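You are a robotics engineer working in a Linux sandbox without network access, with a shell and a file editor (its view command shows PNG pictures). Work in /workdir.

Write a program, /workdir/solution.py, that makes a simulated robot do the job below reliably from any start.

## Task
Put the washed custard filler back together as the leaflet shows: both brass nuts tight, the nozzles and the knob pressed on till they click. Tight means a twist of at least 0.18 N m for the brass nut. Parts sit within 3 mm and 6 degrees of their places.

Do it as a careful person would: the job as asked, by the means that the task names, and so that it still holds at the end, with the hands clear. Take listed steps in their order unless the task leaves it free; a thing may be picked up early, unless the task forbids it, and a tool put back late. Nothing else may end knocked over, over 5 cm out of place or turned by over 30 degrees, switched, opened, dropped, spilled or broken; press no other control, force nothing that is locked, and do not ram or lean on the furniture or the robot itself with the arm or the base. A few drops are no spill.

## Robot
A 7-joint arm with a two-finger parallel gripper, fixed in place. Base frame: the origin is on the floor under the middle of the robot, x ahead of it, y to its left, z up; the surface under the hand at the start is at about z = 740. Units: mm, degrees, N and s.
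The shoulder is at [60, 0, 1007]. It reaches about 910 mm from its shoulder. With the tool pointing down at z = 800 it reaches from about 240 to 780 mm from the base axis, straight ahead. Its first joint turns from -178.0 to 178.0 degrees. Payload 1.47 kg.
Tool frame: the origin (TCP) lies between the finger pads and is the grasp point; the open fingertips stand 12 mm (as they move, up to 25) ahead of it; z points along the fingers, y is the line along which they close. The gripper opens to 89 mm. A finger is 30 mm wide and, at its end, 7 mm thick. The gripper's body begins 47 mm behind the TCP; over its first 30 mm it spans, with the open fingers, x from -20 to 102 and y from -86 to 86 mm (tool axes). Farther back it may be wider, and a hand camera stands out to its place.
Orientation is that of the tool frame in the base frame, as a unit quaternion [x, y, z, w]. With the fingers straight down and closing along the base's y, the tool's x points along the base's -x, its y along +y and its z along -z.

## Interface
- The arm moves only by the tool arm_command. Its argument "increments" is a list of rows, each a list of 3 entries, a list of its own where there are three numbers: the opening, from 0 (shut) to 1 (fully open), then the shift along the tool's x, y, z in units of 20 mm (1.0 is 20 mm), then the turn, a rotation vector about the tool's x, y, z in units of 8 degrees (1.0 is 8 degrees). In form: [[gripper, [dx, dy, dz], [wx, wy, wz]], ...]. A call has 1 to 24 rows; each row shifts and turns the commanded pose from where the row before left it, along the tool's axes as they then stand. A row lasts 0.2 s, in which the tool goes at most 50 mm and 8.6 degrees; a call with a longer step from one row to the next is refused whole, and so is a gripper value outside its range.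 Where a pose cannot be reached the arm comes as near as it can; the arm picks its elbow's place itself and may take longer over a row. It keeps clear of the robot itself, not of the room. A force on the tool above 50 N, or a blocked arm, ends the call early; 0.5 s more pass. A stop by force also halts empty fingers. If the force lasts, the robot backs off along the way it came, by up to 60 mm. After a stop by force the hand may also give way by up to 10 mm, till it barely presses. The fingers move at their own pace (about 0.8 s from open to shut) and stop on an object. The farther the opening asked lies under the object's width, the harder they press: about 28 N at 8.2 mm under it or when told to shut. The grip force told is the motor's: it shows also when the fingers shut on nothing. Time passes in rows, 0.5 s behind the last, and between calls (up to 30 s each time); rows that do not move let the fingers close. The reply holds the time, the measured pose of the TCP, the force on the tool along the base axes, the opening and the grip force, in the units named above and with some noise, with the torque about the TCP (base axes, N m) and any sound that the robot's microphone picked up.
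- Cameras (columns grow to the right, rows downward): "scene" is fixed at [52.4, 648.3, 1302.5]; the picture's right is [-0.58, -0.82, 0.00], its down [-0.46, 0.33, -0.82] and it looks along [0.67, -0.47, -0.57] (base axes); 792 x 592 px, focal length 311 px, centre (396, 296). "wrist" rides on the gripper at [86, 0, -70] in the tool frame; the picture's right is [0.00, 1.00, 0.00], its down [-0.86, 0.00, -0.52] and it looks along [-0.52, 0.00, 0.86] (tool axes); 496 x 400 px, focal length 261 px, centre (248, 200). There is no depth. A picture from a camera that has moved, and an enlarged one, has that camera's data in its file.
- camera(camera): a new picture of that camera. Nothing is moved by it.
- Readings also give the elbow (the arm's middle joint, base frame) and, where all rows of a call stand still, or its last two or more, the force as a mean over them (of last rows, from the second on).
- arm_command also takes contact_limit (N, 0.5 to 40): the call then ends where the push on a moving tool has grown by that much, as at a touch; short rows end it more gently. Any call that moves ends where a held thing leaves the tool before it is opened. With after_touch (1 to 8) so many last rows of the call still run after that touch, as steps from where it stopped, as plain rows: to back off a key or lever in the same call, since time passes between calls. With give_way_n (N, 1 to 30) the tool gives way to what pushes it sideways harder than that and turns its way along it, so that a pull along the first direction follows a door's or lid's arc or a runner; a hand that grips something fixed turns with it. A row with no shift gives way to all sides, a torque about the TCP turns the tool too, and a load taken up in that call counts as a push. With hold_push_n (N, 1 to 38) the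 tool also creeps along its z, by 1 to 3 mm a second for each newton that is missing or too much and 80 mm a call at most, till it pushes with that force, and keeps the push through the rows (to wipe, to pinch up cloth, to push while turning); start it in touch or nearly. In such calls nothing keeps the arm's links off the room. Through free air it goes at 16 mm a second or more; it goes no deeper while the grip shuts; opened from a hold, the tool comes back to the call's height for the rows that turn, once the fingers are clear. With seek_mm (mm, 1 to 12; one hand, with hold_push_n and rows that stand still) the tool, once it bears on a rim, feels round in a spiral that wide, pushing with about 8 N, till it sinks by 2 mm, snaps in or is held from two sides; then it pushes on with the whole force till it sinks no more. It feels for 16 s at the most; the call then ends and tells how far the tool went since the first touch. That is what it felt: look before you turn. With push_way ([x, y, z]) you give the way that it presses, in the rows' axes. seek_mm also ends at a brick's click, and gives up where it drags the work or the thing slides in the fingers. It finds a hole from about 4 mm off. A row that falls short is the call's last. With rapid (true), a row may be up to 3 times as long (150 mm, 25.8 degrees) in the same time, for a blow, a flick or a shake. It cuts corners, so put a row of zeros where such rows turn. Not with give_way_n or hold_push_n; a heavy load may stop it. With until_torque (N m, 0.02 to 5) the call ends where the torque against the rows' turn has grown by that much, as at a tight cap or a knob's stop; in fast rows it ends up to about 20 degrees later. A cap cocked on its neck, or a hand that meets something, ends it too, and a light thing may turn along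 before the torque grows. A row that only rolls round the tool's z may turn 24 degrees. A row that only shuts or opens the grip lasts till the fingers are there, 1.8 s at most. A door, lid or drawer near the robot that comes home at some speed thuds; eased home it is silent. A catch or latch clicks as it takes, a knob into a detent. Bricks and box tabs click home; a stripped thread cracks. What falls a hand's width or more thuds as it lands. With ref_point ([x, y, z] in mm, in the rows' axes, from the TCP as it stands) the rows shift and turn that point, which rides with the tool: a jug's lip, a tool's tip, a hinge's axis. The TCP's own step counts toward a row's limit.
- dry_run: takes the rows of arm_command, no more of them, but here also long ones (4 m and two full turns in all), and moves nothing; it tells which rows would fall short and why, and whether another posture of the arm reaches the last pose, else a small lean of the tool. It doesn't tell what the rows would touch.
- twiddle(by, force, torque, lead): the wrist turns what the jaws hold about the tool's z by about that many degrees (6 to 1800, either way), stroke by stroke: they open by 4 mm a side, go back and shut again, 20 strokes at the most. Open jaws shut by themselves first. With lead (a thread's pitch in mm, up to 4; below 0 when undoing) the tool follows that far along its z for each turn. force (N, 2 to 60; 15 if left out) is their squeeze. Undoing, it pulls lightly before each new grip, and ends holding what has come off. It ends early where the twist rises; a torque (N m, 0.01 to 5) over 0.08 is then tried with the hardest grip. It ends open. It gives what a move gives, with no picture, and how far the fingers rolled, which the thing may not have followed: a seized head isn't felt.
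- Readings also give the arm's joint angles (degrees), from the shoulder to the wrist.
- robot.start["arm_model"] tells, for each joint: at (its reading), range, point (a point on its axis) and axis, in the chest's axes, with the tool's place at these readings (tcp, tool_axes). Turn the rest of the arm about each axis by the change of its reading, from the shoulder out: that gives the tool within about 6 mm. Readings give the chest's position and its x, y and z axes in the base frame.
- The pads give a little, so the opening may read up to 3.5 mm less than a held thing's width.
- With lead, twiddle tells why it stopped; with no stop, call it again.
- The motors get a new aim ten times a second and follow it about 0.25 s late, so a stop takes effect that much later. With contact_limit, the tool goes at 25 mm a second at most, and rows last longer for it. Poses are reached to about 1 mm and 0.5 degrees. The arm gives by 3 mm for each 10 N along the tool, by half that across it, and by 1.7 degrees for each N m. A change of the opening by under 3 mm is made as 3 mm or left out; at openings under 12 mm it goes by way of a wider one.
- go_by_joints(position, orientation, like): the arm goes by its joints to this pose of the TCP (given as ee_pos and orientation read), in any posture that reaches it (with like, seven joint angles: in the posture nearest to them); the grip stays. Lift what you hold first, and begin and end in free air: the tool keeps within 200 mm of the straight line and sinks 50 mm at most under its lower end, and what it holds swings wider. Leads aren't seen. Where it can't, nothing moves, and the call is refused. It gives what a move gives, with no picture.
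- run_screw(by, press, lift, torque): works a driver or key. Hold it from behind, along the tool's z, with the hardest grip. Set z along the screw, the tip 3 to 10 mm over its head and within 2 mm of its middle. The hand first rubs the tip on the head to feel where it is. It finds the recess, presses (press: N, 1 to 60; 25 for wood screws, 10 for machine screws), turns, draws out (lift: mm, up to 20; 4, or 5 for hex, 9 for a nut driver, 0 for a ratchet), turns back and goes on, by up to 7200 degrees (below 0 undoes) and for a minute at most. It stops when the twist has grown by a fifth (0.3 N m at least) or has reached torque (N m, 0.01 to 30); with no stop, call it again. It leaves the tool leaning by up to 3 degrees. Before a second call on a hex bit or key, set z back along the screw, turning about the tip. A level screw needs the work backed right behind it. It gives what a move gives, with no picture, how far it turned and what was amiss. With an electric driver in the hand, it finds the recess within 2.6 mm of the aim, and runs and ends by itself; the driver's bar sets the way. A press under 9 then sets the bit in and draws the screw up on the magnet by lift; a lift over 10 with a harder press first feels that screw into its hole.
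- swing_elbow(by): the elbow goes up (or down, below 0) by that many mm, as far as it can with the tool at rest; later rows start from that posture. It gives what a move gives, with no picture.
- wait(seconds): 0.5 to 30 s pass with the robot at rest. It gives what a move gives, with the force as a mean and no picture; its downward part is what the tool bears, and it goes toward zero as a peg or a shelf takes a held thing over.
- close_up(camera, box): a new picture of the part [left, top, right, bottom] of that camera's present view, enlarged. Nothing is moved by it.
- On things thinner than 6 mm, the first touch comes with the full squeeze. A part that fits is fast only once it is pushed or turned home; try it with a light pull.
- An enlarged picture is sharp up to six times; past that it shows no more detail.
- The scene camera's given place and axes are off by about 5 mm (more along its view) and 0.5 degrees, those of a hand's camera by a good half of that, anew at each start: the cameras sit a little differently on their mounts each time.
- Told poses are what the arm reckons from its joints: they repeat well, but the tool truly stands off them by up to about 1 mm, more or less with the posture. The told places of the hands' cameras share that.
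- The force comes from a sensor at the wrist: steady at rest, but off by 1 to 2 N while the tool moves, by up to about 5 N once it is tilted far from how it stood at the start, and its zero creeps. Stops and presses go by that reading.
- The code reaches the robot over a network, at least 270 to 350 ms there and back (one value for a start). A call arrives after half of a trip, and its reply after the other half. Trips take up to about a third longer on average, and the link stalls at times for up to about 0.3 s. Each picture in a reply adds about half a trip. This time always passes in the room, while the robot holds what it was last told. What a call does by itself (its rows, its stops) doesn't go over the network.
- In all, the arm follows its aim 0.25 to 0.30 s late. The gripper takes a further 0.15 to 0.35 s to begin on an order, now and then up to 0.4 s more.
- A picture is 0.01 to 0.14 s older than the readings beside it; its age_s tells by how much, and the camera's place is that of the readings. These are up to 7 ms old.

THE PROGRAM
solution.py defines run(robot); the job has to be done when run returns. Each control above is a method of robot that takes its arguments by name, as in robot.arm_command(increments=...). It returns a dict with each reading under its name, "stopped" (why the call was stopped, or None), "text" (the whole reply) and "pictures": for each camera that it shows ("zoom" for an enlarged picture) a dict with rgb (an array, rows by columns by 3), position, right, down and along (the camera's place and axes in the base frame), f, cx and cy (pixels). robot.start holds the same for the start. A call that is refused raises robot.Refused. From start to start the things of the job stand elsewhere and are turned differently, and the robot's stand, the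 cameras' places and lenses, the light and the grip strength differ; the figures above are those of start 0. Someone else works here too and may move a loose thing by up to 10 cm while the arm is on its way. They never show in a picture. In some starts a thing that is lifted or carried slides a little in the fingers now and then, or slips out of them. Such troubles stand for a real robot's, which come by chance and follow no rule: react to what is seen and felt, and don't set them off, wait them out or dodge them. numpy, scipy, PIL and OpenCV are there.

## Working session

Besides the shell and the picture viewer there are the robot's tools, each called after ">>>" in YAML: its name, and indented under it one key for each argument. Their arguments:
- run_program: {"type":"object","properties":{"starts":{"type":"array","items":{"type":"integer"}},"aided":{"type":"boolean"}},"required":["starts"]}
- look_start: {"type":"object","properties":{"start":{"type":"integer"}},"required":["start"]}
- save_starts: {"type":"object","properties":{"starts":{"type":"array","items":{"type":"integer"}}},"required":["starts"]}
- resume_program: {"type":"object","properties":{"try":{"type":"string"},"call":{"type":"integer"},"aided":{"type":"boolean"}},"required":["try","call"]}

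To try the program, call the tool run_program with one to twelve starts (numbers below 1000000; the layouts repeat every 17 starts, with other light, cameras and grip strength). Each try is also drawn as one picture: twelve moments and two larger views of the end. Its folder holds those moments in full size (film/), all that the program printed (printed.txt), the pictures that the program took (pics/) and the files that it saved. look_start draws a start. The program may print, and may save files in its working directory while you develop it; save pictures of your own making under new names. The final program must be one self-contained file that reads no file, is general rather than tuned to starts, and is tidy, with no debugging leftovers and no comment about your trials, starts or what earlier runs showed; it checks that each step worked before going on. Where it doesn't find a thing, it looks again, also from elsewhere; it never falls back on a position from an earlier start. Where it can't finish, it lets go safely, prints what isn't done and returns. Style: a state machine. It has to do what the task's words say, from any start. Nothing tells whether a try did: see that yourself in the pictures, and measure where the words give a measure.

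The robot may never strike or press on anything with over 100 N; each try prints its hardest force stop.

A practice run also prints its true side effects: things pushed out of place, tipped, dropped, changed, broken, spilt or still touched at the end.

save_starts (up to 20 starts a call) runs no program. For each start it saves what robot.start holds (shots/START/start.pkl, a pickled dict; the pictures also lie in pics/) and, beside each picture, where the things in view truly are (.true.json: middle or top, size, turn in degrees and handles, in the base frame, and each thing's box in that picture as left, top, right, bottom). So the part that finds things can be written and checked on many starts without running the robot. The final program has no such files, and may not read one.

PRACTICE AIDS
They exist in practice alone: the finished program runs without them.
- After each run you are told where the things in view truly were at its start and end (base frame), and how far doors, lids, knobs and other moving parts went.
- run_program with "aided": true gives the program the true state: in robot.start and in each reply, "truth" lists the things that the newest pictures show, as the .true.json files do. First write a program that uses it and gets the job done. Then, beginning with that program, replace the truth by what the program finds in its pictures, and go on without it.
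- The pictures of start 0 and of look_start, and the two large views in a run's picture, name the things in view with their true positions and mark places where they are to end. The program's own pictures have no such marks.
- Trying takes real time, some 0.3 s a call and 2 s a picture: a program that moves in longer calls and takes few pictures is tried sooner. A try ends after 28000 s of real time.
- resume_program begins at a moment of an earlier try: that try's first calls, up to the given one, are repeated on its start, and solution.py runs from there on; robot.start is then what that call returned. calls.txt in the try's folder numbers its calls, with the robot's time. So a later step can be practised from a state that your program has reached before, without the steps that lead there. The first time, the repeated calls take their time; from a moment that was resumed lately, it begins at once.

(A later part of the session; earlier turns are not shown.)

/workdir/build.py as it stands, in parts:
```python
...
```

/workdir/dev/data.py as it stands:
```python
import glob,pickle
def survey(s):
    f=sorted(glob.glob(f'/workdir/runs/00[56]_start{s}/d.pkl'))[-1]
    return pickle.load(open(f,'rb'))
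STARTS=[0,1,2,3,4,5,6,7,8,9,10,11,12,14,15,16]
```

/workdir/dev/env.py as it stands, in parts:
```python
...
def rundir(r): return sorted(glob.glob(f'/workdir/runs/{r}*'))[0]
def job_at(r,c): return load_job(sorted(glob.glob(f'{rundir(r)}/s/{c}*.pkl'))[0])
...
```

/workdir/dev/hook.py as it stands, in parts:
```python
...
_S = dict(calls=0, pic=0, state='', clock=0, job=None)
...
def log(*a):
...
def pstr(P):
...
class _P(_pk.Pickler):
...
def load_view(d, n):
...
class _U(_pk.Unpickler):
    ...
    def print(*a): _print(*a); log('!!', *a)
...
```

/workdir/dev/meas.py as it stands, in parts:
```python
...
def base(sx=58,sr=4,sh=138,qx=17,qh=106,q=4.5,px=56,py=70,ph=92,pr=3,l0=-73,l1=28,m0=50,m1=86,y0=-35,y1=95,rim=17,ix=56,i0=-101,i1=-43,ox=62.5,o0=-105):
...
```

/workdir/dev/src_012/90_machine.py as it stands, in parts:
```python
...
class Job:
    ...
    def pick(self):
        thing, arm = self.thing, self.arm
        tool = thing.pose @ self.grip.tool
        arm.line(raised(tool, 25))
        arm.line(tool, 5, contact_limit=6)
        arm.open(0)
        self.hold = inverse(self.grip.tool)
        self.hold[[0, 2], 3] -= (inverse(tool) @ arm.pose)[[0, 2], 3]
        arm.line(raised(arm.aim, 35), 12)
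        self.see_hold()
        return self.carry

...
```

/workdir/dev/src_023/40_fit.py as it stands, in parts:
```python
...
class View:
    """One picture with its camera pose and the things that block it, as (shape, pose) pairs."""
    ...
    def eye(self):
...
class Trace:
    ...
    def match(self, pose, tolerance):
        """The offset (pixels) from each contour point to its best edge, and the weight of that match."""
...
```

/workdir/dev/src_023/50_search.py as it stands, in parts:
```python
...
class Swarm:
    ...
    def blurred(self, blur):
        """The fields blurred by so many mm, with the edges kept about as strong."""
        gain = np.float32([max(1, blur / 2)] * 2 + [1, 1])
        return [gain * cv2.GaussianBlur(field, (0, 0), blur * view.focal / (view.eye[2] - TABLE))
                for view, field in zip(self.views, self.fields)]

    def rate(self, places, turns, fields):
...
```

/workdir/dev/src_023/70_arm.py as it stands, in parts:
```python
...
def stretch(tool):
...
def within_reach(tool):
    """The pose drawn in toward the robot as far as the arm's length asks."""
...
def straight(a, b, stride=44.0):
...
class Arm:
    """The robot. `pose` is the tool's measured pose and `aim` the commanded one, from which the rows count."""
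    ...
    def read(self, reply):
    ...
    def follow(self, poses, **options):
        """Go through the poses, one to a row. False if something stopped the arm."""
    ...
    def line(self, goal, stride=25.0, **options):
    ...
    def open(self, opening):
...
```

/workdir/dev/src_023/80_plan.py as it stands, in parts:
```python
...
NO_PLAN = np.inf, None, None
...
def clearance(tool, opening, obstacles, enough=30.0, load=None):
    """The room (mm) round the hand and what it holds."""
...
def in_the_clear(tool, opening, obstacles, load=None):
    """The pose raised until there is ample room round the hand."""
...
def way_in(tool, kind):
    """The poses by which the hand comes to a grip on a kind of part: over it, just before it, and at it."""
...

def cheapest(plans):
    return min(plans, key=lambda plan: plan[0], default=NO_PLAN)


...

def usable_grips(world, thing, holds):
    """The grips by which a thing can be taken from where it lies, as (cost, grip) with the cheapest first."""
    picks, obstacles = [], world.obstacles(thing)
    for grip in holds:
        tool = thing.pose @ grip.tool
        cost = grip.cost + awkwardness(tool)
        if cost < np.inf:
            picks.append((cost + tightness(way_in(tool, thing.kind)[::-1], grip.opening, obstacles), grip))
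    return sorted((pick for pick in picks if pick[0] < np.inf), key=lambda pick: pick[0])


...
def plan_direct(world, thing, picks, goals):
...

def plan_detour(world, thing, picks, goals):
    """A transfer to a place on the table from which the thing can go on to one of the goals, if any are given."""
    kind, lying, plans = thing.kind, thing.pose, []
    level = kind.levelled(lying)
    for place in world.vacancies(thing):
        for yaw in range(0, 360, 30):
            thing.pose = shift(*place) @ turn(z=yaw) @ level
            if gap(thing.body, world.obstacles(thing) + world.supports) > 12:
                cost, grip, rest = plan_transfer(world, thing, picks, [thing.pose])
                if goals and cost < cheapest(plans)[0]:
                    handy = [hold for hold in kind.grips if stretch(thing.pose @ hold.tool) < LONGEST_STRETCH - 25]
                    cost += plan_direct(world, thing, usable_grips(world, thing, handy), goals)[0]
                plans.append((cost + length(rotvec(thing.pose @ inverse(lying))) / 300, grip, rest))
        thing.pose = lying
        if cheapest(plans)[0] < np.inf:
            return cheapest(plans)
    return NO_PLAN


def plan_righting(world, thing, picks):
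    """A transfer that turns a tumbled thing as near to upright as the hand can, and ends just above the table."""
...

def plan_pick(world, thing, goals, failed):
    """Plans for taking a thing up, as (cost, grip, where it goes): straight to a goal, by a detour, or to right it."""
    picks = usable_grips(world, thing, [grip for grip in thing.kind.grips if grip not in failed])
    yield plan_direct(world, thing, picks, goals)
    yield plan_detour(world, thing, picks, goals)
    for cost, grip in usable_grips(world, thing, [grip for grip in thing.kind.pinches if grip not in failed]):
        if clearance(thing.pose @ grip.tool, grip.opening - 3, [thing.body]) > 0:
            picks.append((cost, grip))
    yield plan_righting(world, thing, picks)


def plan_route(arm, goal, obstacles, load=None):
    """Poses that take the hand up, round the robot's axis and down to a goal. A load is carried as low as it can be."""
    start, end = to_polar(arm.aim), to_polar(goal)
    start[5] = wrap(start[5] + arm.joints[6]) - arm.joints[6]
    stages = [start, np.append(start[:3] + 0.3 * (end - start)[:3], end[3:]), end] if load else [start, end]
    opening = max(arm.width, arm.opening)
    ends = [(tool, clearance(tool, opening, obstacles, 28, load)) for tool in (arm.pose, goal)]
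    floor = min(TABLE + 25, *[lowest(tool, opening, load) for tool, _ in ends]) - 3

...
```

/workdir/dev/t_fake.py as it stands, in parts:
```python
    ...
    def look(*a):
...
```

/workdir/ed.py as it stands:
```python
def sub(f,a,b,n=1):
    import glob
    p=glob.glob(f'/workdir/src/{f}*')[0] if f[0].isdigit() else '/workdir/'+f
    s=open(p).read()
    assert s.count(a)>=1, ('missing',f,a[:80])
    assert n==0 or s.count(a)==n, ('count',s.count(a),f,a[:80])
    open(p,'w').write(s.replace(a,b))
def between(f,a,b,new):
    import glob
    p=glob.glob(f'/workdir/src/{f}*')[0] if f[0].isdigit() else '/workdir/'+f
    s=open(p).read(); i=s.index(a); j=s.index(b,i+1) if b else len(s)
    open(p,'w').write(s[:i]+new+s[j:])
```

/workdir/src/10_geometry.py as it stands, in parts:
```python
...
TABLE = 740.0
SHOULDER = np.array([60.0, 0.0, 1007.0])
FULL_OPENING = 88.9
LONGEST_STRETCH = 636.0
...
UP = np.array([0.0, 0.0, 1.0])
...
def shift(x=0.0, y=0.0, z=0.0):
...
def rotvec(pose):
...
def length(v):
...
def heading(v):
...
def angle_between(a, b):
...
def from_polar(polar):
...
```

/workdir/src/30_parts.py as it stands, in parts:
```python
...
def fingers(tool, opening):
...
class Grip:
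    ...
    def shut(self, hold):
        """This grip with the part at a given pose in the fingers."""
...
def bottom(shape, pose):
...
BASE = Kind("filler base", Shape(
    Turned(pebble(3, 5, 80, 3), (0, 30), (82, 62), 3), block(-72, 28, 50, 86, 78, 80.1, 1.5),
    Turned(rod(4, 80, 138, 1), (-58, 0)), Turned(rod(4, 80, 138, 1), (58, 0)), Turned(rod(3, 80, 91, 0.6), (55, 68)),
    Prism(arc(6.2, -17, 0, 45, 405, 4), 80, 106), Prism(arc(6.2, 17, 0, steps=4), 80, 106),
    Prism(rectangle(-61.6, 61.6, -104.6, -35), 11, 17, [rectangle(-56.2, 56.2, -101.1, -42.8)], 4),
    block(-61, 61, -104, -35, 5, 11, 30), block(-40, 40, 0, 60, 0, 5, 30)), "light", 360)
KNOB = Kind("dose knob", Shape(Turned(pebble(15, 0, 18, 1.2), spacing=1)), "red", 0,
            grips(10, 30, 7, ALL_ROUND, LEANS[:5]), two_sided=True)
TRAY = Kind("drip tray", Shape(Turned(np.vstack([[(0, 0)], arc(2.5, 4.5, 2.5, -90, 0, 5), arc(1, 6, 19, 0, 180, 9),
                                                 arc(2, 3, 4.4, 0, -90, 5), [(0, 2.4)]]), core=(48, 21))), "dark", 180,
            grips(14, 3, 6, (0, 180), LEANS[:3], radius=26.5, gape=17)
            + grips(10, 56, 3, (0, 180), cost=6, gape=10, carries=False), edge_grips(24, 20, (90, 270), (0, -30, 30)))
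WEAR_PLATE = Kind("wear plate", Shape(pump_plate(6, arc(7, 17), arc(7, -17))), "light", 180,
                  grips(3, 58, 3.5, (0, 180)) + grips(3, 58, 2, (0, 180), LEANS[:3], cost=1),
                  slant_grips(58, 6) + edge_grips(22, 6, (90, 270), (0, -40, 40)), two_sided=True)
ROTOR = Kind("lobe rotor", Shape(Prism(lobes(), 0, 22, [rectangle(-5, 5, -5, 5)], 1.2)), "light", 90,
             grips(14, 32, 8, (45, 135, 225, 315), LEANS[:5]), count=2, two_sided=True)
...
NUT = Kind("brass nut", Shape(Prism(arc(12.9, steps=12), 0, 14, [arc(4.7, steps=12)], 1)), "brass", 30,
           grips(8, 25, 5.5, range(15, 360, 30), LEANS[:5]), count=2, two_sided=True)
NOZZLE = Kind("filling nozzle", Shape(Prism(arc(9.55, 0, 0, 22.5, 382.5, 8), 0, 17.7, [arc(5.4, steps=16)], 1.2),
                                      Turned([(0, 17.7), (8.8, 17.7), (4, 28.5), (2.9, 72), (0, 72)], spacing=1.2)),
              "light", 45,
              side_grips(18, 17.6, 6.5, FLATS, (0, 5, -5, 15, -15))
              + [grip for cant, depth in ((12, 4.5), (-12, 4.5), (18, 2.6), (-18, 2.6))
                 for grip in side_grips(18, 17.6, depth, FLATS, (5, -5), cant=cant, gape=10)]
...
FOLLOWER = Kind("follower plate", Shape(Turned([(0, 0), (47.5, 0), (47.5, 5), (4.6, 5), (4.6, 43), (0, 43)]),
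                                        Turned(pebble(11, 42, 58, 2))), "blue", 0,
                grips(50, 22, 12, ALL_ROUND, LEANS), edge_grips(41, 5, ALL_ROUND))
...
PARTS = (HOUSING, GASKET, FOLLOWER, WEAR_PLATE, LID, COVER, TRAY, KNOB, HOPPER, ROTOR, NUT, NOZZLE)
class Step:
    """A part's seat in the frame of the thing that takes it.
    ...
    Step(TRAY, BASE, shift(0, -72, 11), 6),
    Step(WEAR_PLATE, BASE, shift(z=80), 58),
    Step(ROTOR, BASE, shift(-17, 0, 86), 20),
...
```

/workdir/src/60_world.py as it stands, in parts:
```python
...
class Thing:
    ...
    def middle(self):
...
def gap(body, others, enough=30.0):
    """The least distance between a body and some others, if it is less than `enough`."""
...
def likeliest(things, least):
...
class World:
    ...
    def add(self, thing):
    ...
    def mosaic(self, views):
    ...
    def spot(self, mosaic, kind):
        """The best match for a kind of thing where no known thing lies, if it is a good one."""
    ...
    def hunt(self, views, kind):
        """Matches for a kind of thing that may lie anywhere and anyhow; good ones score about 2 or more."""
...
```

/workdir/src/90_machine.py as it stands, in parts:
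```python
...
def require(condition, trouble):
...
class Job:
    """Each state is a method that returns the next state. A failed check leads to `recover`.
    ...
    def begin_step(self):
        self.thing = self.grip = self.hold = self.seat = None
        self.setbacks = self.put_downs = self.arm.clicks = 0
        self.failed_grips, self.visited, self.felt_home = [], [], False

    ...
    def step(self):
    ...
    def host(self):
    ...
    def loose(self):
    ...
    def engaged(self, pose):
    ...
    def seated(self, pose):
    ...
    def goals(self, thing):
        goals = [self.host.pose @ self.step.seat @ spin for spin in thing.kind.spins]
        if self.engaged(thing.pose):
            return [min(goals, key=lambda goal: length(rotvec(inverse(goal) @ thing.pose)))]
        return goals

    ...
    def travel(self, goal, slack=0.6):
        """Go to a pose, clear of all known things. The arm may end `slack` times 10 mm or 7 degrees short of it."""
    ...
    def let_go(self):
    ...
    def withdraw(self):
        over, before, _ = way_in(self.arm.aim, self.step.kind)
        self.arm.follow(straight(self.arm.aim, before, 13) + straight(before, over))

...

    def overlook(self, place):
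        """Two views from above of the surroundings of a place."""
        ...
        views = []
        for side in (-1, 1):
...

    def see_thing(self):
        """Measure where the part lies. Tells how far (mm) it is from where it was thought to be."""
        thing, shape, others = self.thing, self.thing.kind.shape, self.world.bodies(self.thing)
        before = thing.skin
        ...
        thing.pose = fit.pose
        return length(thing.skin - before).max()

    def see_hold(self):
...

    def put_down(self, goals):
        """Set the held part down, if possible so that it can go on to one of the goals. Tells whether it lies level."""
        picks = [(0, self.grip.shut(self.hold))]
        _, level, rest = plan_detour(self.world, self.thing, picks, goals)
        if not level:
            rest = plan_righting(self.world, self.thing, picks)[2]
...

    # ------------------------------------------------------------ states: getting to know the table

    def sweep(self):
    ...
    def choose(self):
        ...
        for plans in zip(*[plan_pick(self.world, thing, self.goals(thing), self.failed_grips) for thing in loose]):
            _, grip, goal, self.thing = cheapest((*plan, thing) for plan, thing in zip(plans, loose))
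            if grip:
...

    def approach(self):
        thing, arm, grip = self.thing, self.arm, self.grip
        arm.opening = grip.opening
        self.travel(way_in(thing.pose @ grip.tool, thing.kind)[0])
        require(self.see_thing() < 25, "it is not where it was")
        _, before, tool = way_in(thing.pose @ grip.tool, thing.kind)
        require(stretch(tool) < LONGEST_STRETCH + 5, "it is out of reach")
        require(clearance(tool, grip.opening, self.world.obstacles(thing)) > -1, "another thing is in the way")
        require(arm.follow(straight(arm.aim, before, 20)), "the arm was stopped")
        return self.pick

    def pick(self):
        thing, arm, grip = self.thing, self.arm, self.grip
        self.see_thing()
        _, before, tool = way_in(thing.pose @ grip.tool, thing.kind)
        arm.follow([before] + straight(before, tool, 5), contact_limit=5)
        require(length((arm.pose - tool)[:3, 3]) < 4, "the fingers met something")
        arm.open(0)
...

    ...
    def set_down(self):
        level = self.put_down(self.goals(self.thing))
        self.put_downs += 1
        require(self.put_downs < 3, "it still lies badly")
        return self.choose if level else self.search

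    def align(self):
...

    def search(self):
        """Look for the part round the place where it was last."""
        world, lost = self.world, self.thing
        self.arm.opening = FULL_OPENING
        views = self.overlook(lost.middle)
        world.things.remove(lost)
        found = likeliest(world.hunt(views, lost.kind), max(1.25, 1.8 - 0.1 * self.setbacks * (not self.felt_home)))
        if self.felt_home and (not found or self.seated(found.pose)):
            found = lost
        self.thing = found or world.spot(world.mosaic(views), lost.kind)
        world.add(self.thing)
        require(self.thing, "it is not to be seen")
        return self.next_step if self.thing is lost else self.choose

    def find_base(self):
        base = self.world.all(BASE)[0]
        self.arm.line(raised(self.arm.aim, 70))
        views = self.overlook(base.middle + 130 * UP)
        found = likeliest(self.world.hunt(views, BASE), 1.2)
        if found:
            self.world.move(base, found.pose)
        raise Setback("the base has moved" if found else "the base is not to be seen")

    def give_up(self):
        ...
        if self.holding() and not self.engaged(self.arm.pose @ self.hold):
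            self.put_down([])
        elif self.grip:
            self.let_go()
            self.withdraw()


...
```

```bash
cd /workdir && cat > /tmp/s.py <<'E'
import glob,re
for f in sorted(glob.glob('/workdir/runs/0[12]*/log.txt')):
    st='';
    L=open(f).read().split('\n')
    for i,l in enumerate(L):
        m=re.match(r'== (\w+) step (\d+) ([a-z ]+) call',l)
        if m: st=m[3]; ts=l.split('to-seat')[-1]
        if 'seek_mm' in l:
            nxt=next(x for x in L[i+1:] if x.startswith(('==','!!')))
            print(f.split('/')[3],st,re.sub(' +',' ',ts)[:48],re.search(r'first touch: (\[.*?\])',l)[1] if 'first touch' in l else '','OK' if nxt[0]=='=' else nxt[-22:])
E
python3 /tmp/s.py; cat stats.py | head -30; python3 stats.py 023,026 | cut -c1-250
```

```text
012_start13 filling nozzle  [ 0.41 -0.3 5.87] [-0.07 -0.01 -0.15] [2.8, 2.1, 0.2] OK
012_start13 filling nozzle  [ 0.07 -0.58 5.45] [-0.26 -0.06 0.19] [2.9, 2.8, 0.1] OK
012_start19 filling nozzle  [-0.23 -0.42 4.89] [-0.38 -0.06 -0.03] [4.9, -0.4, 0.4] OK
012_start19 filling nozzle  [ 0.15 -0.6 5.4 ] [ 0.28 -0.08 0.28] [3.9, 0.4, 0.2] OK
012_start32 filling nozzle  [ 0.52 -0.42 4.88] [-0.12 -0.24 0.12] [2.7, 3.6, 0.1] OK
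015_start23 wear plate  [-0.93 0.17 62.1 ] [ 0.07 -0.15 -0.11] [1.1, -2.2, -58.1] OK
015_start23 pump housing  [-0.57 -0.26 56.27] [ 0.02 0.35 -0.13] [0.8, -1.5, -35.3] OK
015_start23 pump gasket  [ 0.59 0.39 31.63] [-0.23 -0.17 -0.18] [0.0, -0.4, -11.3] OK
015_start25 dose knob  [ 0.15 -0.6 13.89] [-0.15 0.15 -0.03] [-0.8, -0.7, -8.4] OK
015_start25 brass nut  [ 0.01 -0.21 19.63] [0.32 0.08 0.25] [0.0, 0.1, -0.6] OK
015_start26 dose knob  [-0.49 -0.61 13.92] [-0.11 0.01 0.04] [-0.8, -0.4, 0.3] OK
015_start26 wear plate  [-0.06 0.49 62.14] [ 0.09 -0.04 0.12] [-0.7, 0.5, -42.1] OK
015_start26 pump gasket  [-0.69 -0.56 30.79] [0.03 0.09 0.32] [-0.3, 0.0, -26.8] OK
015_start32 drip tray  [0.21 0.07 9.67] [-0.09 -0.26 -0.04] [0.8, -2.2, -5.2] OK
015_start32 wear plate  [ 0.12 -0.12 61.52] [ 0.15 -0.21 0.22] [1.4, 0.4, -41.9] OK
015_start32 pump housing  [-0.13 0.06 55.65] [ 0.13 -0.07 0.21] [0.5, -0.3, -32.5] OK
015_start32 pump cover  [ 0.85 -0.2 27.73] [ 0.16 0.11 -0.26] [0.0, -1.5, -8.5] OK
019_start41 dose knob  [-0.44 -0.17 14.56] [-0.08 0.08 0.34] [-0.5, -0.3, -8.2] OK
020_start26 wear plate  [ 0.33 -0.37 62.39] [-0.04 -0.19 -0.21] [-0.2, -0.4, -2.1] OK
020_start26 lobe rotor  [ 0.09 0.42 24.57] [-0.02 0.1 0.04] [-0.9, -0.7, 0.4] OK
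020_start26 pump gasket  [-0.03 0.08 31.53] [ 0.1 -0.11 0.25] [-1.0, -0.8, -11.0] OK
020_start26 pump cover  [ 0.01 -0.11 27.36] [ 0.06 -0.09 -0.05] [-1.6, 0.1, -1.2] OK
020_start26 filling nozzle  [ 0.42 -0.22 16.61] [ 0.04 -0.18 0.18] [1.9, 1.6, 0.1] OK
020_start40 wear plate  [-0.1 -0.01 61.8 ] [ 0.29 -0.07 -0.29] [1.0, -0.5, -42.1] OK
020_start40 pump housing  [-0.54 0.07 56.1 ] [-0.31 0.07 -0.06] [1.2, 0.0, -1.5] OK
020_start40 pump gasket  [ 0.3 -0.54 31.85] [ 0.09 -0.01 -0. ] [1.2, -0.8, -1.0] OK
020_start40 pump cover  [-0.57 0.53 26.31] [-0.01 0.12 0.02] [-0.6, 0.8, -8.1] OK
020_start42 drip tray  [-0.38 -0.05 9.82] [-0.15 0.12 0.35] [-0.3, 0.5, -4.3] OK
020_start50 drip tray  [-0.24 -0.09 10.42] [-0.24 0.18 0.04] [-0.3, -0.6, -3.2] OK
020_start50 wear plate  [-0.14 0.16 61.12] [-0.25 0.18 0.09] [-0.8, 1.2, -41.9] OK
020_start50 brass nut  [ 0.65 -0.38 19.52] [0.01 0.05 0.03] [-0.9, -1.0, -7.1] OK
023_start33 lobe rotor  [-0.27 0.52 24.1 ] [ 0.32 -0.03 -0.11] [-0.1, -1.3, -17.1] OK
023_start33 pump gasket  [-0.16 -0.16 31.35] [0.19 0.25 0.1 ] [0.2, -0.5, -0.1] s not go onto its seat
023_start33 pump gasket  [ 0.1 -0.12 3.36] [0.38 0.26 0.2 ] [0.0, 0.1, -0.4] s not go onto its seat
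023_start33 pump gasket  [-0.07 0.16 7.06] [-0.19 -0.31 0.32] [-0.8, -1.2, -0.1] s not go onto its seat
023_start33 filling nozzle  [-0.68 -0.3 17.47] [0.12 0.28 0.08] [6.0, 5.9, 1.7] OK
023_start33 filling nozzle  [ 1.12 -0.54 16.25] [-0.25 -0.02 -0.08] [4.4, 4.7, 0.2] OK
023_start43 dose knob  [ 0.44 0.87 14.07] [ 0.08 -0.22 0.11] [-0.5, -0.7, -8.7] OK
023_start43 drip tray  [-0.64 -0.31 9.96] [-0.24 0.18 0.03] [-1.5, -0.5, -3.4] OK
023_start43 wear plate  [ 0.29 -0.97 61.74] [ 0.11 -0.11 -0.04] [-0.6, -0.5, -1.5] OK
023_start43 brass nut  [-0.46 0. 19.58] [ 0.14 0.2 -0.17] [-1.4, -0.9, -7.6] OK
023_start43 filling nozzle  [-0.09 -0.08 17.71] [-0.16 0.1 0.03] [5.8, 4.9, 1.1] OK
023_start46 dose knob  [-0.14 -0.32 13.08] [ 0.1 -0.07 0.35] [-0.8, -0.7, -8.7] OK
023_start46 pump housing  [ 0.19 0.17 55.92] [ 0.03 -0.06 -0.06] [-0.5, -0.3, -36.1] OK
023_start46 pump gasket  [ 0.57 -0.72 32.46] [ 0.14 -0.09 0.2 ] [0.1, -0.7, -7.3] s not go onto its seat
023_start46 pump gasket  [ 0.57 -0.72 32.46] [ 0.14 -0.09 0.2 ] [-1.1, -0.6, -1.2] s not go onto its seat
023_start46 pump gasket  [0.18 1.19 3.39] [ 0.01 -0.2 0.48] [1.0, 0.4, 0.3] s not go onto its seat
023_start46 pump gasket  [-0.33 -0.06 8.17] [0.19 0.18 0.25] [-0.4, -1.9, -1.7] OK
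023_start46 filling nozzle  [-0.13 -0.38 17.18] [ 0.02 -0.34 0.02] [5.1, 6.8, 1.4] OK
023_start59 dose knob  [ 0.25 0.58 14.06] [0.26 0.06 0.12] [-0.5, -0.6, -7.7] OK
023_start59 drip tray  [-0.63 0.02 10.12] [ 0.01 -0.01 -0.17] [-1.4, -1.1, -6.0] OK
023_start59 pump housing  [-0.08 0.1 56.7 ] [-0.16 -0.02 0.11] [0.3, -0.4, -32.4] OK
023_start59 pump gasket  [ 0.11 -0.22 31.88] [ 0.14 0.03 -0.02] [-0.5, -0.8, -27.0] OK
023_start59 filling nozzle  [-0.07 0.74 16.41] [-0.17 0.09 0.34] [-5.3, -6.4, -0.7] OK
026_start51 pump gasket  [ 0.21 0.86 32.54] [ 0.1 0.01 -0.07] [2.7, 0.6, -3.1] ped out of the fingers
026_start52 wear plate  [-0.12 0.22 61.83] [-0.04 -0.01 -0.01] [-0.8, -0.2, -40.0] OK
026_start52 pump gasket  [-0.44 1.16 32.05] [-0.07 0.26 0.17] [-1.3, -0.5, -27.8] OK
026_start52 pump cover  [-0.32 0.59 28.1 ] [0.06 0.05 0.15] [0.4, 0.3, -1.1] OK
026_start53 drip tray  [ 0.95 0.23 10.67] [ 0.28 -0.17 0.22] [2.2, -0.6, -5.9] OK
026_start53 pump housing  [-0.45 0.27 55.63] [-0.01 0.18 0.2 ] [0.4, -0.6, -22.9] OK
026_start53 filling nozzle  [ 0.35 -0.16 16.57] [-0.22 -0.34 0.09] [7.8, 0.1, 1.4] OK
026_start53 filling nozzle  [-0.23 -1.01 16.19] [ 0.09 -0.18 0.17] [8.4, 0.3, 1.9] OK
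026_start53 hopper  [ 0.98 0.07 20.15] [-0.06 -0.15 0.27] [0.0, -0.5, -1.0] s not go onto its seat
026_start54 drip tray  [-0.45 0.07 10.54] [-0.01 0.21 -0.09] [-0.6, -2.4, 0.0] OK
026_start54 pump gasket  [-0.04 -0.7 32.88] [ 0.14 -0.16 0.29] [-0.6, -0.9, -10.9] OK
026_start54 filling nozzle  [-0.24 -0.4 17. ] [-0.15 -0.1 0.07] [5.4, 5.3, 1.0] OK
026_start56 dose knob  [ 0.2 -0.38 13.58] [ 0.04 -0.03 0.07] [-0.1, -0.7, 0.0] OK
026_start56 drip tray  [-0.2 -0.03 9.3 ] [-0.35 0.24 -0.01] [-0.7, -1.6, -4.9] OK
026_start56 lobe rotor  [-0.27 -0.5 24.37] [0.13 0.03 0.19] [0.1, -0.5, -17.0] OK
026_start56 pump gasket  [-0.35 0.93 32.28] [ 0.1 0.19 -0.17] [-0.8, -1.0, -1.9] OK
026_start56 filling nozzle  [ 0.22 -0.41 16.99] [0.17 0.29 0.12] [6.1, 4.9, 1.5] OK
026_start56 filling nozzle  [-0.05 -0.49 16.47] [ 0.12 -0.09 -0.14] [5.8, 4.8, 1.2] OK
026_start61 dose knob  [ 0.44 -0.34 13.42] [-0.06 -0.36 -0.05] [-0.9, -0.4, -8.4] OK
026_start61 drip tray  [ 0.19 -0. 9.89] [0.1 0.23 0.35] [1.8, -1.0, -6.0] OK
026_start61 pump gasket  [-0.13 0.7 31.63] [-0.18 -0.29 0.01] [-0.7, 1.1, 0.0] OK
026_start61 pump cover  [ 0.93 0.19 27.34] [-0.09 -0.02 -0.04] [-0.4, -0.9, -7.8] OK
026_start61 filling nozzle  [-0.59 -0.64 16.13] [ 0.34 -0.17 0.16] [5.4, 5.0, 1.0] OK
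026_start64 wear plate  [-0.74 -0.02 61.1 ] [-0.04 0.14 0.19] [-0.3, -0.4, -23.4] OK
026_start64 lobe rotor  [ 0.48 0.37 24.39] [-0.01 -0.08 -0.25] [-0.1, -1.6, -17.6] OK
026_start64 pump housing  [-0.15 0.42 55.93] [0.12 0.11 0.22] [0.7, -0.9, -34.7] OK
026_start65 drip tray  [-0.12 -0.55 9.62] [0. 0.12 0.15] [0.0, -1.0, -5.4] OK
026_start65 wear plate  [ 0.08 0.57 61.38] [0.05 0.25 0.09] [-0.1, -0.9, -41.7] OK
026_start65 lobe rotor  [-1.04 0.08 24.23] [0.24 0.07 0.19] [-0.5, -0.6, -17.2] OK
026_start65 lobe rotor  [ 0.75 -0.23 24.21] [-0.39 0.16 0.02] [-1.8, -2.1, -21.7] OK
import glob,re,collections,numpy as np,sys
runs=sys.argv[1].split(',')
S=collections.defaultdict(list); B=collections.defaultdict(list); V=collections.defaultdict(list)
arr=lambda s: np.array(s.split(),float)
for f in sorted(glob.glob('/workdir/runs/*/log.txt')):
    if f.split('/')[-2][:3] not in runs: continue
    st=None; yaw=0
    for l in open(f):
        m=re.match(r' +filler base \S+ \[.*\] (\S+)',l)
        if m: yaw=np.radians(float(m[1])); R=np.array([[np.cos(yaw),np.sin(yaw)],[-np.sin(yaw),np.cos(yaw)]])
        m=re.match(r'== (\w+) step (\d+)',l)
        if m:
            prev=st; st=m[1],int(m[2]); seen=set()
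            k=re.search(r'to-seat \[(.*?)\]',l)
            if k and prev[0] in('insert','press_on') and st[0]!='recover': S[st[1],prev[0]].append(arr(k[1]))
        m=re.match(r' +fit (\w+) v\[(\d+)\] score (\S+) n(\d+) at \[.*?\] moved \[(.*?)\]',l)
        if m and m[2] not in seen:
            seen.add(m[2])
            if st[0]=='align' and m[1]=='BASE': B[st[1]].append(R@arr(m[5])[:2])
            if st[0]=='verify': V[st[1]].append(np.append(R@arr(m[5])[:2],float(m[3])))
np.set_printoptions(precision=1,suppress=True,linewidth=250)
for k in sorted(S): a=np.array(S[k]); print('out',k,np.sort(a[:,2]),'side max',np.abs(a[:,:2]).max(0))
for k in sorted(B): a=np.array(B[k]); print('base',k,'mean',a.mean(0),'sd',a.std(0).round(2), '| verify', *( [np.array(V[k]).mean(0)[:2],np.array(V[k]).std(0)[:2],np.sort(np.array(V[k])[:,2]*100).astype(int)] if V[k] else []))
out (0, 'insert') [-0.3 -0.1 -0.1  0.   0.2  0.2  0.3  0.3  0.4  0.5  0.5  0.8] side max [0.5 0.4]
out (1, 'insert') [-2.8 -2.6 -1.4 -0.5  0.6  0.6  1.   1.   1.3  1.8  2.4  2.6] side max [1.9 2.7]
out (2, 'insert') [-0.9  0.3  0.7  0.7  0.8  1.1  1.3  1.3  1.4  1.8  1.9  2.3] side max [0.9 1.4]
out (3, 'insert') [-0.9 -0.8 -0.7 -0.4 -0.3 -0.3 -0.2 -0.2 -0.1 -0.   0.1  0.4] side max [0.8 1.1]
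out (4, 'insert') [-0.4 -0.3 -0.3 -0.1 -0.1 -0.  -0.   0.1  0.2  0.3  0.5  0.5] side max [2.1 1. ]
out (5, 'insert') [-0.2  0.1  0.6  0.6  0.7  0.7  0.8  0.9  1.   1.2  1.3  1.3] side max [0.7 0.9]
out (6, 'insert') [0.4 0.7 0.8 0.8 0.9 1.1 1.4 1.6 1.9 2.4 2.7] side max [0.8 0.8]
out (7, 'insert') [-0.5 -0.   0.   0.   0.3  0.6  0.7  0.7  0.8  0.9  1. ] side max [0.6 1.1]
out (8, 'insert') [-0.2  7.   7.1  7.1  7.3  7.3  7.4  7.4  7.4  7.7  7.7  7.9] side max [0.9 0.9]
out (9, 'insert') [6.5 6.8 6.9 7.  7.  7.1 7.1 7.1 7.2 7.4 7.7] side max [1.1 1.1]
out (10, 'insert') [3.3 4.  4.2 4.7 5.1 5.3 5.4 5.4 5.8 5.8 6.4] side max [1.4 1.3]
out (10, 'press_on') [-0.7 -0.2 -0.   0.1  0.3  0.6  0.6  0.8  0.9  1.1  1.9] side max [1.3 1.5]
out (11, 'insert') [3.6 4.3 4.6 5.  5.1 5.1 5.9 6.  6.  6.7 7.1] side max [0.9 0.9]
out (11, 'press_on') [-0.8  0.2  0.3  0.5  0.7  0.7  1.2  1.2  1.5  1.8  2.8] side max [0.9 1. ]
out (12, 'insert') [0.3 0.4 0.4 0.5 0.5 0.5 0.7 0.7 0.8 0.8 1.3] side max [1.3 0.9]
out (13, 'insert') [0.1 0.4 0.5 0.8 0.8 0.9 0.9 1.  1.  1.1 1.3] side max [1.  1.2]
out (14, 'insert') [-1.1 -0.8 -0.5 -0.5 -0.4 -0.1 -0.1 -0.  -0.   0.1  0.1] side max [0.8 0.9]
base 0 mean [ 0.1 -0.5] sd [0.3 0.4] | verify [0.2 0.2] [0.2 0.2] [81 83 85 88 88 88 89 89 89 90 90 90]
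base 1 mean [-0.2 -0. ] sd [0.6 0.5] | verify [ 0.7 -0.2] [0.7 0.7] [65 67 69 71 76 76 77 81 83 83 84 86]
base 2 mean [0.1 0.3] sd [0.5 0.7] | verify [ 0.2 -0.5] [0.5 0.5] [45 46 46 48 56 59 61 63 65 68 72 77]
base 3 mean [ 0. -0.] sd [0.2 0.2] | verify [-0.1 -0.1] [0.2 0.6] [76 78 79 79 80 81 82 83 83 83 84 85]
base 4 mean [-0.   0.1] sd [0.1 0.2] | verify [ 0.  -0.3] [0.3 0.2] [82 83 83 84 84 84 84 86 86 86 86 87]
base 5 mean [ 0.1 -0.1] sd [0.1 0.2] | verify [ 0.1 -0. ] [0.4 0.4] [73 76 76 78 79 79 79 80 80 80 80 81]
base 6 mean [ 0. -0.] sd [0.2 0.1] | verify [-0.1 -0.3] [0.3 0.4] [69 71 72 75 79 80 80 81 82 82 83]
base 7 mean [-0.1  0.1] sd [0.3 0.2] | verify [-0.1 -0.3] [0.4 0.3] [65 65 66 67 67 67 69 71 75 76 79]
base 8 mean [-0. -0.] sd [0.3 0.3] | verify [-0.1  0.2] [0.3 0.5] [56 59 59 60 61 62 64 66 70 71 71]
base 9 mean [ 0.1 -0. ] sd [0.2 0.5] | verify [ 0.1 -0.3] [0.3 0.3] [60 61 64 71 72 72 72 74 74 75 75]
base 10 mean [-0.2  0. ] sd [0.3 0.3] | verify [-0.1 -0.6] [0.6 0.5] [69 72 72 73 73 73 73 73 77 77 77]
base 11 mean [ 0.  -0.1] sd [0.5 0.3] | verify [-0.1 -0.9] [0.5 0.5] [73 73 73 73 73 73 76 77 77 79 81]
base 12 mean [-0.1 -0. ] sd [0.5 0.6] | verify [0.2 0.5] [0.6 0.6] [67 69 73 75 76 76 78 80 81 81 83]
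base 13 mean [ 0.2 -0. ] sd [0.3 0.4] | verify [-0.   0.2] [0.2 0.5] [37 41 43 51 51 54 54 54 57 66 76]
base 14 mean [-0.  -0.1] sd [0.2 0.2] | verify [ 0.2 -0. ] [0.4 0.4] [73 77 78 80 80 81 82 82 82 85 87]
```

```bash
cd /workdir && export OMP_NUM_THREADS=1 && rm -rf dev/src_026 && cp -r src dev/src_026 && cat > /tmp/e.py <<'E'
from ed import *
sub('30','Step(WEAR_PLATE, BASE, shift(z=80), 58)','Step(WEAR_PLATE, BASE, shift(z=80), 58, 1)')
sub('50','''        gain = np.float32([max(1, blur / 2)] * 2 + [1, 1])
        return [gain * cv2.GaussianBlur(field, (0, 0), blur * view.focal / (view.eye[2] - TABLE))
                for view, field in zip(self.views, self.fields)]
''','''        widths = [blur * view.focal / (view.eye[2] - TABLE) for view in self.views]
        return [cv2.GaussianBlur(field, (0, 0), width) * np.float32([max(1, width / 1.6)] * 2 + [1, 1])
                for field, width in zip(self.fields, widths)]
''')
sub('80','''def usable_grips(world, thing, holds):
    """The grips by which a thing can be taken from where it lies, as (cost, grip) with the cheapest first."""
    picks, obstacles = [], world.obstacles(thing)
''','''def usable_grips(world, thing, holds, ignored=()):
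    """The grips by which a thing can be taken from where it lies, as (cost, grip) with the cheapest first."""
    picks, obstacles = [], world.obstacles(thing, *ignored)
''')
sub('80','''def plan_detour(world, thing, picks, goals):
    """A transfer to a place on the table from which the thing can go on to one of the goals, if any are given."""
''','''def plan_detour(world, thing, picks, goals=(), blocked=()):
    """A transfer to a place on the table.

    From there the thing can go on to one of the `goals`, or the hand gets at one of the `blocked` things."""
''')
sub('80','''                plans.append((cost + length(rotvec(thing.pose''','''                if blocked and cost < cheapest(plans)[0]:
                    cost += min(cheapest(usable_grips(world, other, other.kind.grips))[0] for other in blocked)
                plans.append((cost + length(rotvec(thing.pose''')
between('80','def plan_pick(','def plan_route(','''def plan_clearing(world, thing, untried):
    """A transfer that takes a neighbour out of the fingers' way, and that neighbour."""
    others = [other for other in world.things if other.kind in PARTS and not other.mounted and other is not thing]
    others.sort(key=lambda other: gap(other.body, [thing.body], 100))
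    for count, other in enumerate(others[:3], 1):
        if usable_grips(world, thing, untried(thing.kind.grips), others[:count]):
            picks = usable_grips(world, other, untried(other.kind.grips))
            return *plan_detour(world, other, picks, blocked=[thing]), other
    return *NO_PLAN, thing


def plan_pick(world, thing, goals, failed):
    """Plans as (cost, grip, where to, what is taken): straight to a goal, by a detour, to make room, or to right it."""
    def untried(holds):
        return [grip for grip in holds if grip not in failed]

    picks = usable_grips(world, thing, untried(thing.kind.grips))
    yield *plan_direct(world, thing, picks, goals), thing
    yield (*plan_detour(world, thing, picks, goals), thing) if picks else plan_clearing(world, thing, untried)
    for cost, grip in usable_grips(world, thing, untried(thing.kind.pinches)):
        if clearance(thing.pose @ grip.tool, grip.opening - 3, [thing.body]) > 0:
            picks.append((cost, grip))
    yield *plan_righting(world, thing, picks), thing


''')
sub('90','cheapest((*plan, thing) for plan, thing in zip(plans, loose))','cheapest(plans)')
sub('90','''        goals = [self.host.pose @ self.step.seat @ spin for spin in thing.kind.spins]
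''','''        """The poses in which a thing would be on its seat; none if it is only in the way."""
        if thing.kind is not self.step.kind:
            return []
        goals = [self.host.pose @ self.step.seat @ spin for spin in thing.kind.spins]
''')
sub('90','way_in(self.arm.aim, self.step.kind)','way_in(self.arm.aim, self.thing.kind)')
sub('90','''        elif self.grip:
            self.let_go()''','''        elif self.thing and self.grip:
            self.let_go()''')
sub('90','self.setbacks = self.put_downs = self.arm.clicks = 0','self.setbacks = self.new_plans = self.arm.clicks = 0')
sub('90','''    def put_down(self, goals):
        """Set the held part down, if possible so that it can go on to one of the goals. Tells whether it lies level."""
        picks = [(0, self.grip.shut(self.hold))]
        _, level, rest = plan_detour(self.world, self.thing, picks, goals)
''','''    def put_down(self, **purpose):
        """Set the held part down, if possible as a detour with this purpose. Tells whether it lies level."""
        picks = [(0, self.grip.shut(self.hold))]
        _, level, rest = plan_detour(self.world, self.thing, picks, **purpose)
''')
sub('90','self.put_down([])','self.put_down()')
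sub('90','''        level = self.put_down(self.goals(self.thing))
        self.put_downs += 1
        require(self.put_downs < 3, "it still lies badly")
        return self.choose if level else self.search
''','''        goals = self.goals(self.thing)
        level = self.put_down(goals=goals) if goals else self.put_down(blocked=self.loose())
        self.plan_anew("it still lies badly")
        return self.choose if level else self.search
''')
sub('90','''    # ------------------------------------------------------------ states: getting to know the table
''','''    def plan_anew(self, reason):
        """A few changes of plan are part of the work; more than that count as setbacks."""
        self.new_plans += 1
        require(self.new_plans % 4, reason)

    # ------------------------------------------------------------ states: getting to know the table
''')
between('90','    def approach(self):','        require(length((arm.pose - tool)','''    def approach(self):
        self.arm.opening = self.grip.opening
        self.travel(way_in(self.thing.pose @ self.grip.tool, self.thing.kind)[0])
        if not self.see_thing(25):
            return self.choose
        require(self.arm.line(way_in(self.thing.pose @ self.grip.tool, self.thing.kind)[1], 20), "the arm was stopped")
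        return self.pick

    def pick(self):
        thing, arm, grip = self.thing, self.arm, self.grip
        if not self.see_thing(10):
            return self.choose
        _, before, tool = way_in(thing.pose @ grip.tool, thing.kind)
        arm.follow(straight(arm.aim, before) + straight(before, tool, 5), contact_limit=5)
''')
sub('90','''    def see_thing(self):
        """Measure where the part lies. Tells how far (mm) it is from where it was thought to be."""
''','''    def see_thing(self, slack):
        """Measure where the part lies. Tells whether it is within `slack` mm of the plan, and the grip still works."""
''')
sub('90','''        return length(thing.skin - before).max()
''','''        tool = thing.pose @ self.grip.tool
        as_planned = (length(thing.skin - before).max() < slack and stretch(tool) < LONGEST_STRETCH + 5
                      and clearance(tool, self.grip.opening, self.world.obstacles(thing)) > -1)
        if not as_planned:
            self.plan_anew("it does not lie as it seemed to")
        return as_planned
''')
between('90','    def overlook(','    def see_thing(','''    def overlook(self, place, *margins):
        """A pair of views from above of a place's surroundings, then for each margin (mm) a pair of enlarged ones."""
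        bearing, radius = heading(place - SHOULDER), np.clip(length((place - SHOULDER)[:2]) - 35, 280, 690)
        views = []
        for side in (-1, 1):
            aside = side * np.degrees((45 + 8 * self.setbacks) / radius)
            tool = within_reach(from_polar([bearing + aside, radius, max(TABLE + 220, place[2] + 110), 0, -26, 0]))
            self.travel(in_the_clear(tool, FULL_OPENING, self.world.obstacles()), slack=8)
            views.append([self.arm.look()] + [self.arm.look(place[None], margin) for margin in margins])
        return list(zip(*views))

''')
between('90','    def search(self):','    def find_base(','''    def search(self):
        """Look for the part round the place where it was last. How a small one lies shows only in enlarged views."""
        world, lost = self.world, self.thing
        self.arm.opening = FULL_OPENING
        place = lost.middle if self.engaged(lost.pose) else np.append(lost.middle[:2], world.floor + 15)
        pairs = self.overlook(place, *[90] * (lost.kind.shape.radius < 45))
        world.things.remove(lost)
        least, found = max(1.25, 1.8 - 0.1 * self.setbacks * (not self.felt_home)), None
        for views in reversed(pairs):
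            hits = [] if found else world.hunt(views, lost.kind)
            for hit in hits:
                hit.score += 0.25 * (self.engaged(lost.pose) and self.seated(hit.pose))
            found = found or likeliest(hits, least)
        if self.felt_home and (not found or self.seated(found.pose)):
            found = lost
        self.thing = found or world.spot(world.mosaic(pairs[0]), lost.kind)
        world.add(self.thing)
        require(self.thing, "it is not to be seen")
        return self.next_step if self.thing is lost else self.choose

''')
sub('90','views = self.overlook(base.middle + 130 * UP)','views = self.overlook(base.middle + 130 * UP)[0]')
E
PYTHONPATH=. python3 /tmp/e.py && cat > /tmp/t1.py <<'E'
__name__='x'
exec(open('/workdir/dev/env.py').read())
print([(k.name,round(k.shape.radius)) for k in PARTS], type(NUT.shape.radius))
d=rundir('026_start61'); job=job_at('026_start61','281_'); W=job.world; W.things.remove(job.thing)
def small(n,k):
    p=pickle.load(open(f'{d}/v/{n}.pkl','rb')); p['rgb']=cv2.resize(p['rgb'],None,fx=k,fy=k,interpolation=cv2.INTER_AREA)
    for x in ('f','cx','cy'): p[x]*=k
    return View(p,p['corr'],fingers(p['pose'],p['w']))
for pair in ((278,290),(302,314),(314,328)):
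    t0=time.time(); views=[small(n,0.3) for n in pair]
    print([(round(t.score,2),round(angle_between(t.pose[:3,2],UP)),round(length(t.middle-(71,486,753)))) for t in sorted(W.hunt(views,NUT),key=lambda t:-t.score)],round(time.time()-t0))
for pair in ((284,287),(296,299),(308,311)):
    views=[load_view(d,n) for n in pair]
    print([(round(t.score,2),round(angle_between(t.pose[:3,2],UP)),round(length(t.middle-(71,486,753)))) for t in sorted(W.hunt(views,NUT),key=lambda t:-t.score)])
job=job_at('026_start64','48_ch' if glob.glob(rundir('026_start64')+'/s/48_ch*') else '4?_choose'); W=job.world
_P(open('/workdir/dev/w/13.pkl','wb')).dump(dict(table=W.table,leaflet=W.leaflet[1],things=[(t.kind,t.pose,t.score) for t in W.things])); print(len(W.things))
E
python3 /tmp/t1.py; sed -n 80,101p dev/t_fake.py
```

```text
[('pump housing', 79), ('pump gasket', 76), ('follower plate', 56), ('wear plate', 76), ('hopper lid', 55), ('pump cover', 77), ('drip tray', 60), ('dose knob', 17), ('hopper', 79), ('lobe rotor', 23), ('brass nut', 15), ('filling nozzle', 37)] <class 'numpy.float64'>
[(np.float64(2.32), 91, 2), (np.float64(2.26), 89, 2), (np.float64(2.22), 89, 2), (np.float64(1.61), 16, 3), (np.float64(1.59), 17, 3), (np.float64(1.53), 13, 3), (np.float64(1.49), 33, 3)] 8
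[(np.float64(2.51), 90, 1), (np.float64(2.5), 90, 1), (np.float64(2.46), 90, 1), (np.float64(2.25), 90, 1), (np.float64(2.01), 90, 2), (np.float64(1.81), 26, 5), (np.float64(1.78), 29, 4), (np.float64(1.75), 20, 6), (np.float64(1.74), 26, 5)] 7
[(np.float64(2.51), 90, 1), (np.float64(2.51), 90, 1), (np.float64(2.44), 90, 1), (np.float64(2.2), 90, 1), (np.float64(1.86), 37, 1), (np.float64(1.82), 37, 1), (np.float64(1.79), 13, 2), (np.float64(1.77), 23, 3), (np.float64(1.74), 27, 1)] 7
[(np.float64(1.81), 11, 7), (np.float64(1.79), 10, 7), (np.float64(1.78), 9, 7), (np.float64(1.77), 89, 2), (np.float64(1.75), 91, 2), (np.float64(1.75), 0, 6), (np.float64(1.74), 12, 5), (np.float64(1.74), 10, 6), (np.float64(1.72), 11, 7), (np.float64(1.7), 20, 5)]
[(np.float64(1.86), 16, 7), (np.float64(1.82), 0, 6), (np.float64(1.82), 91, 2), (np.float64(1.81), 0, 6), (np.float64(1.8), 89, 2), (np.float64(1.79), 0, 6), (np.float64(1.74), 0, 6), (np.float64(1.74), 0, 6), (np.float64(1.72), 13, 6), (np.float64(1.71), 0, 6)]
[(np.float64(1.9), 13, 4), (np.float64(1.89), 0, 6), (np.float64(1.88), 12, 4), (np.float64(1.86), 9, 5), (np.float64(1.85), 13, 4), (np.float64(1.83), 14, 3), (np.float64(1.8), 0, 6), (np.float64(1.79), 0, 6), (np.float64(1.78), 0, 6), (np.float64(1.76), 0, 6)]
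17
    def find(w,views,kind):
        for t in TW.all(kind):
            if all(length(t.middle-k.middle)>8 for k in w.all(kind)) and any(v.sees(t.middle[None])[0] for v in views): return Thing(kind,t.pose.copy(),2)
    World.mosaic=lambda w,v:v; World.spot=find; World.hunt=lambda w,v,k:[t for t in [find(w,v,k)] if t]
    state=job.choose; out=[]
    globals()['print']=lambda *a: S['notes'].append('<'+' '.join(map(str,a))+'>')
    t0=time.process_time()
    try:
        while state:
            S['state']=state.__name__
            if S['state'] in('approach','pick') and rng.random()<trouble*0.15 and not job.engaged(job.thing.pose):
                t=min(TW.all(job.thing.kind),key=lambda t:length(t.middle-job.thing.middle)); tumble(t,t.middle,100); note('MOVE')
            state=job.advance(state)
    except Exception: S['notes'].append(traceback.format_exc()[-260:].replace('\n',' ').replace('^','').replace('~','').replace('  ',''))
    del globals()['print']
    return f"L{L} seed {seed} left {len(job.steps)} calls {S['calls']} pics {S['pics']} cpu {time.process_time()-t0:.0f} :: "+'; '.join(n for n in S['notes'] if verbose or not re.search('MOVE|DROP|not where it was|slipped out|assembled|left the tool',n))
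import re
if __name__=='__main__':
    from multiprocessing import Pool
    Ls=eval(sys.argv[1]); seeds=eval(sys.argv[2])
    with Pool(2) as p:
        for o in p.starmap(trial,[(L,s,float(sys.argv[3]),'-v' in sys.argv) for L in Ls for s in seeds],1): print(o)
```

```bash
cd /workdir && export OMP_NUM_THREADS=1 && cat > /tmp/e.py <<'E'
from ed import *
sub('90','''    def overlook(self, place, *margins):
        """A pair of views from above of a place's surroundings, then for each margin (mm) a pair of enlarged ones."""
''','''    def overlook(self, place, enlarge=False):
        """A pair of views from above of the surroundings of a place and, if asked for, a pair of enlarged ones."""
''')
sub('90','''        views = []
        for side in (-1, 1):
''','''        subjects = [None, np.array([place, (*place[:2], TABLE)])] if enlarge else [None]
        views = []
        for side in (-1, 1):
''')
sub('90','views.append([self.arm.look()] + [self.arm.look(place[None], margin) for margin in margins])','views.append([self.arm.look(subject, 85) for subject in subjects])')
between('90','        place = lost.middle if self.engaged','        if self.felt_home and','''        pairs = self.overlook(lost.middle, enlarge=lost.kind.shape.radius < 45)
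        world.things.remove(lost)
        for views in reversed(pairs):
            hits = world.hunt(views, lost.kind)
            for hit in hits:
                hit.score += 0.25 * (self.engaged(lost.pose) and self.seated(hit.pose))
            found = likeliest(hits, max(1.25, 1.8 - 0.1 * self.setbacks * (not self.felt_home)))
            if found:
                break
''')
E
PYTHONPATH=. python3 /tmp/e.py && timeout 560 python3 dev/t_fake.py "[13,10]" "[0,1]" 1 -v | cut -c1-900
```

```text
L13 seed 0 left 0 calls 438 pics 249 cpu 92 :: e knob/pick:MOVE; <dose knob, pick: it is not where it was>; e knob/approach:MOVE; <dose knob, approach: it is not where it was>; p tray/rub_in:bump -2;  plate/pick:MOVE; <wear plate, pick: it is not where it was>;  plate/pick:bump -1;  rotor/carry:DROP; <lobe rotor, carry: the held thing left the tool>;  rotor/lift:DROP; <lobe rotor, lift: it slipped out of the fingers>;  rotor/approach:MOVE; <lobe rotor, approach: it is not where it was>;  rotor/carry:DROP; <lobe rotor, carry: the held thing left the tool>;  rotor/pick:MOVE; <lobe rotor, pick: it is not where it was>;  rotor/approach:MOVE; <lobe rotor, approach: it is not where it was>;  rotor/approach:MOVE; <lobe rotor, approach: it is not where it was>;  rotor/approach:MOVE; <lobe rotor, approach: it is not where it was>;  rotor/carry:DROP; <lobe rotor, carry: the held thing left the too
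L13 seed 1 left 0 calls 245 pics 132 cpu 47 :: e knob/pick:MOVE; <dose knob, pick: it is not where it was>; p tray/pick:MOVE; <drip tray, pick: it is not where it was>; p tray/carry:DROP; <drip tray, carry: the held thing left the tool>; p tray/pick:MOVE; <drip tray, pick: it is not where it was>; p tray/lift:DROP; <drip tray, lift: it slipped out of the fingers>; p tray/rub_in:bump -2;  rotor/carry:DROP; <lobe rotor, carry: the held thing left the tool>; gasket/approach:MOVE; <pump gasket, approach: it is not where it was>; er lid/pick:MOVE; <hopper lid, pick: it is not where it was>; <The custard filler is assembled.>
L10 seed 0 left 0 calls 312 pics 176 cpu 74 :: e knob/pick:MOVE; <dose knob, pick: it is not where it was>; e knob/lift:DROP; <dose knob, lift: it slipped out of the fingers>; p tray/rub_in:bump -2;  plate/pick:MOVE; <wear plate, carry: the held thing left the tool>;  rotor/approach:MOVE; <lobe rotor, approach: it is not where it was>;  rotor/pick:MOVE; <lobe rotor, pick: it is not where it was>;  rotor/carry:DROP; <lobe rotor, carry: the held thing left the tool>;  rotor/carry:DROP; <lobe rotor, carry: the held thing left the tool>;  rotor/carry:DROP; <lobe rotor, carry: the held thing left the tool>; gasket/approach:MOVE; <pump gasket, approach: it is not where it was>; gasket/pick:bump -2; gasket/carry:DROP; <pump gasket, carry: the held thing left the tool>; ss nut/pick:MOVE; <brass nut, pick: it is not where it was>; hopper/pick:MOVE; <hopper, pick: it is not where it was>; hopper/l
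L10 seed 1 left 0 calls 331 pics 189 cpu 74 :: e knob/pick:MOVE; <dose knob, pick: it is not where it was>; p tray/carry:DROP; <drip tray, carry: the held thing left the tool>; p tray/pick:MOVE; <drip tray, pick: it is not where it was>; p tray/rub_in:bump -2;  rotor/pick:MOVE; <lobe rotor, pick: it is not where it was>;  rotor/carry:DROP; <lobe rotor, carry: the held thing left the tool>;  rotor/pick:MOVE; <lobe rotor, pick: it is not where it was>;  cover/lift:DROP; <pump cover, lift: it slipped out of the fingers>;  cover/approach:MOVE; <pump cover, carry: the held thing left the tool>;  cover/approach:MOVE; <pump cover, approach: it is not where it was>; ss nut/approach:MOVE; <brass nut, approach: it is not where it was>; ss nut/carry:DROP; <brass nut, carry: the held thing left the tool>; ss nut/lift:DROP; <brass nut, lift: it slipped out of the fingers>; ss nut/pick:MOVE; <brass nu
```

```bash
cd /workdir && export OMP_NUM_THREADS=1 && cat > dev/inject.py <<'E'
rng=np.random.default_rng(int(abs(sum(robot.start['ee_pos']))*10)); done=set(); _follow=Arm.follow
def follow(self,poses,**o):
    if _S['state']=='carry' and len(job.steps) not in done:
        done.add(len(job.steps))
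        if rng.random()<0.4:
            k=int(rng.integers(1,len(poses)+1)); _follow(self,poses[:k],**o)
            log('INJECTED drop',job.thing.kind.name,k,len(poses),'height',round(bottom(job.thing.kind.shape,self.pose@job.hold)-TABLE))
            self.open(job.grip.opening+4); self.open(0); self.stopped='injected drop'
            return False
    return _follow(self,poses,**o)
Arm.follow=follow
_give=Job.give_up
def give_up(self):
    _give(self)
    if self.step.kind in (KNOB,TRAY,ROTOR,NUT,NOZZLE,FOLLOWER):
        self.steps.pop(0); self.begin_step(); return self.choose
Job.give_up=give_up
_adv=Job.advance; T0=_time.time()
def advance(self,state):
    return None if _time.time()-T0>4500 else _adv(self,state)
Job.advance=advance
E
python3 build.py noscrew code=dev/inject.py; cat > /tmp/t1.py <<'E'
__name__='x'
exec(open('/workdir/dev/env.py').read())
job=job_at('026_start64','176_choose'); job.new_plans=0
t=time.time(); print(job.choose(),job.thing.kind.name,job.thing.middle,pstr(job.host.pose@job.seat),time.time()-t)
E
python3 /tmp/t1.py
```

```text
<bound method Job.approach of <x.Job object at 0x7fad93f09be0>> pump cover [104.99 734.02 764.98] [241.38 553.8  738.79] [  0.     0.   -37.48] 1.7982723712921143
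```

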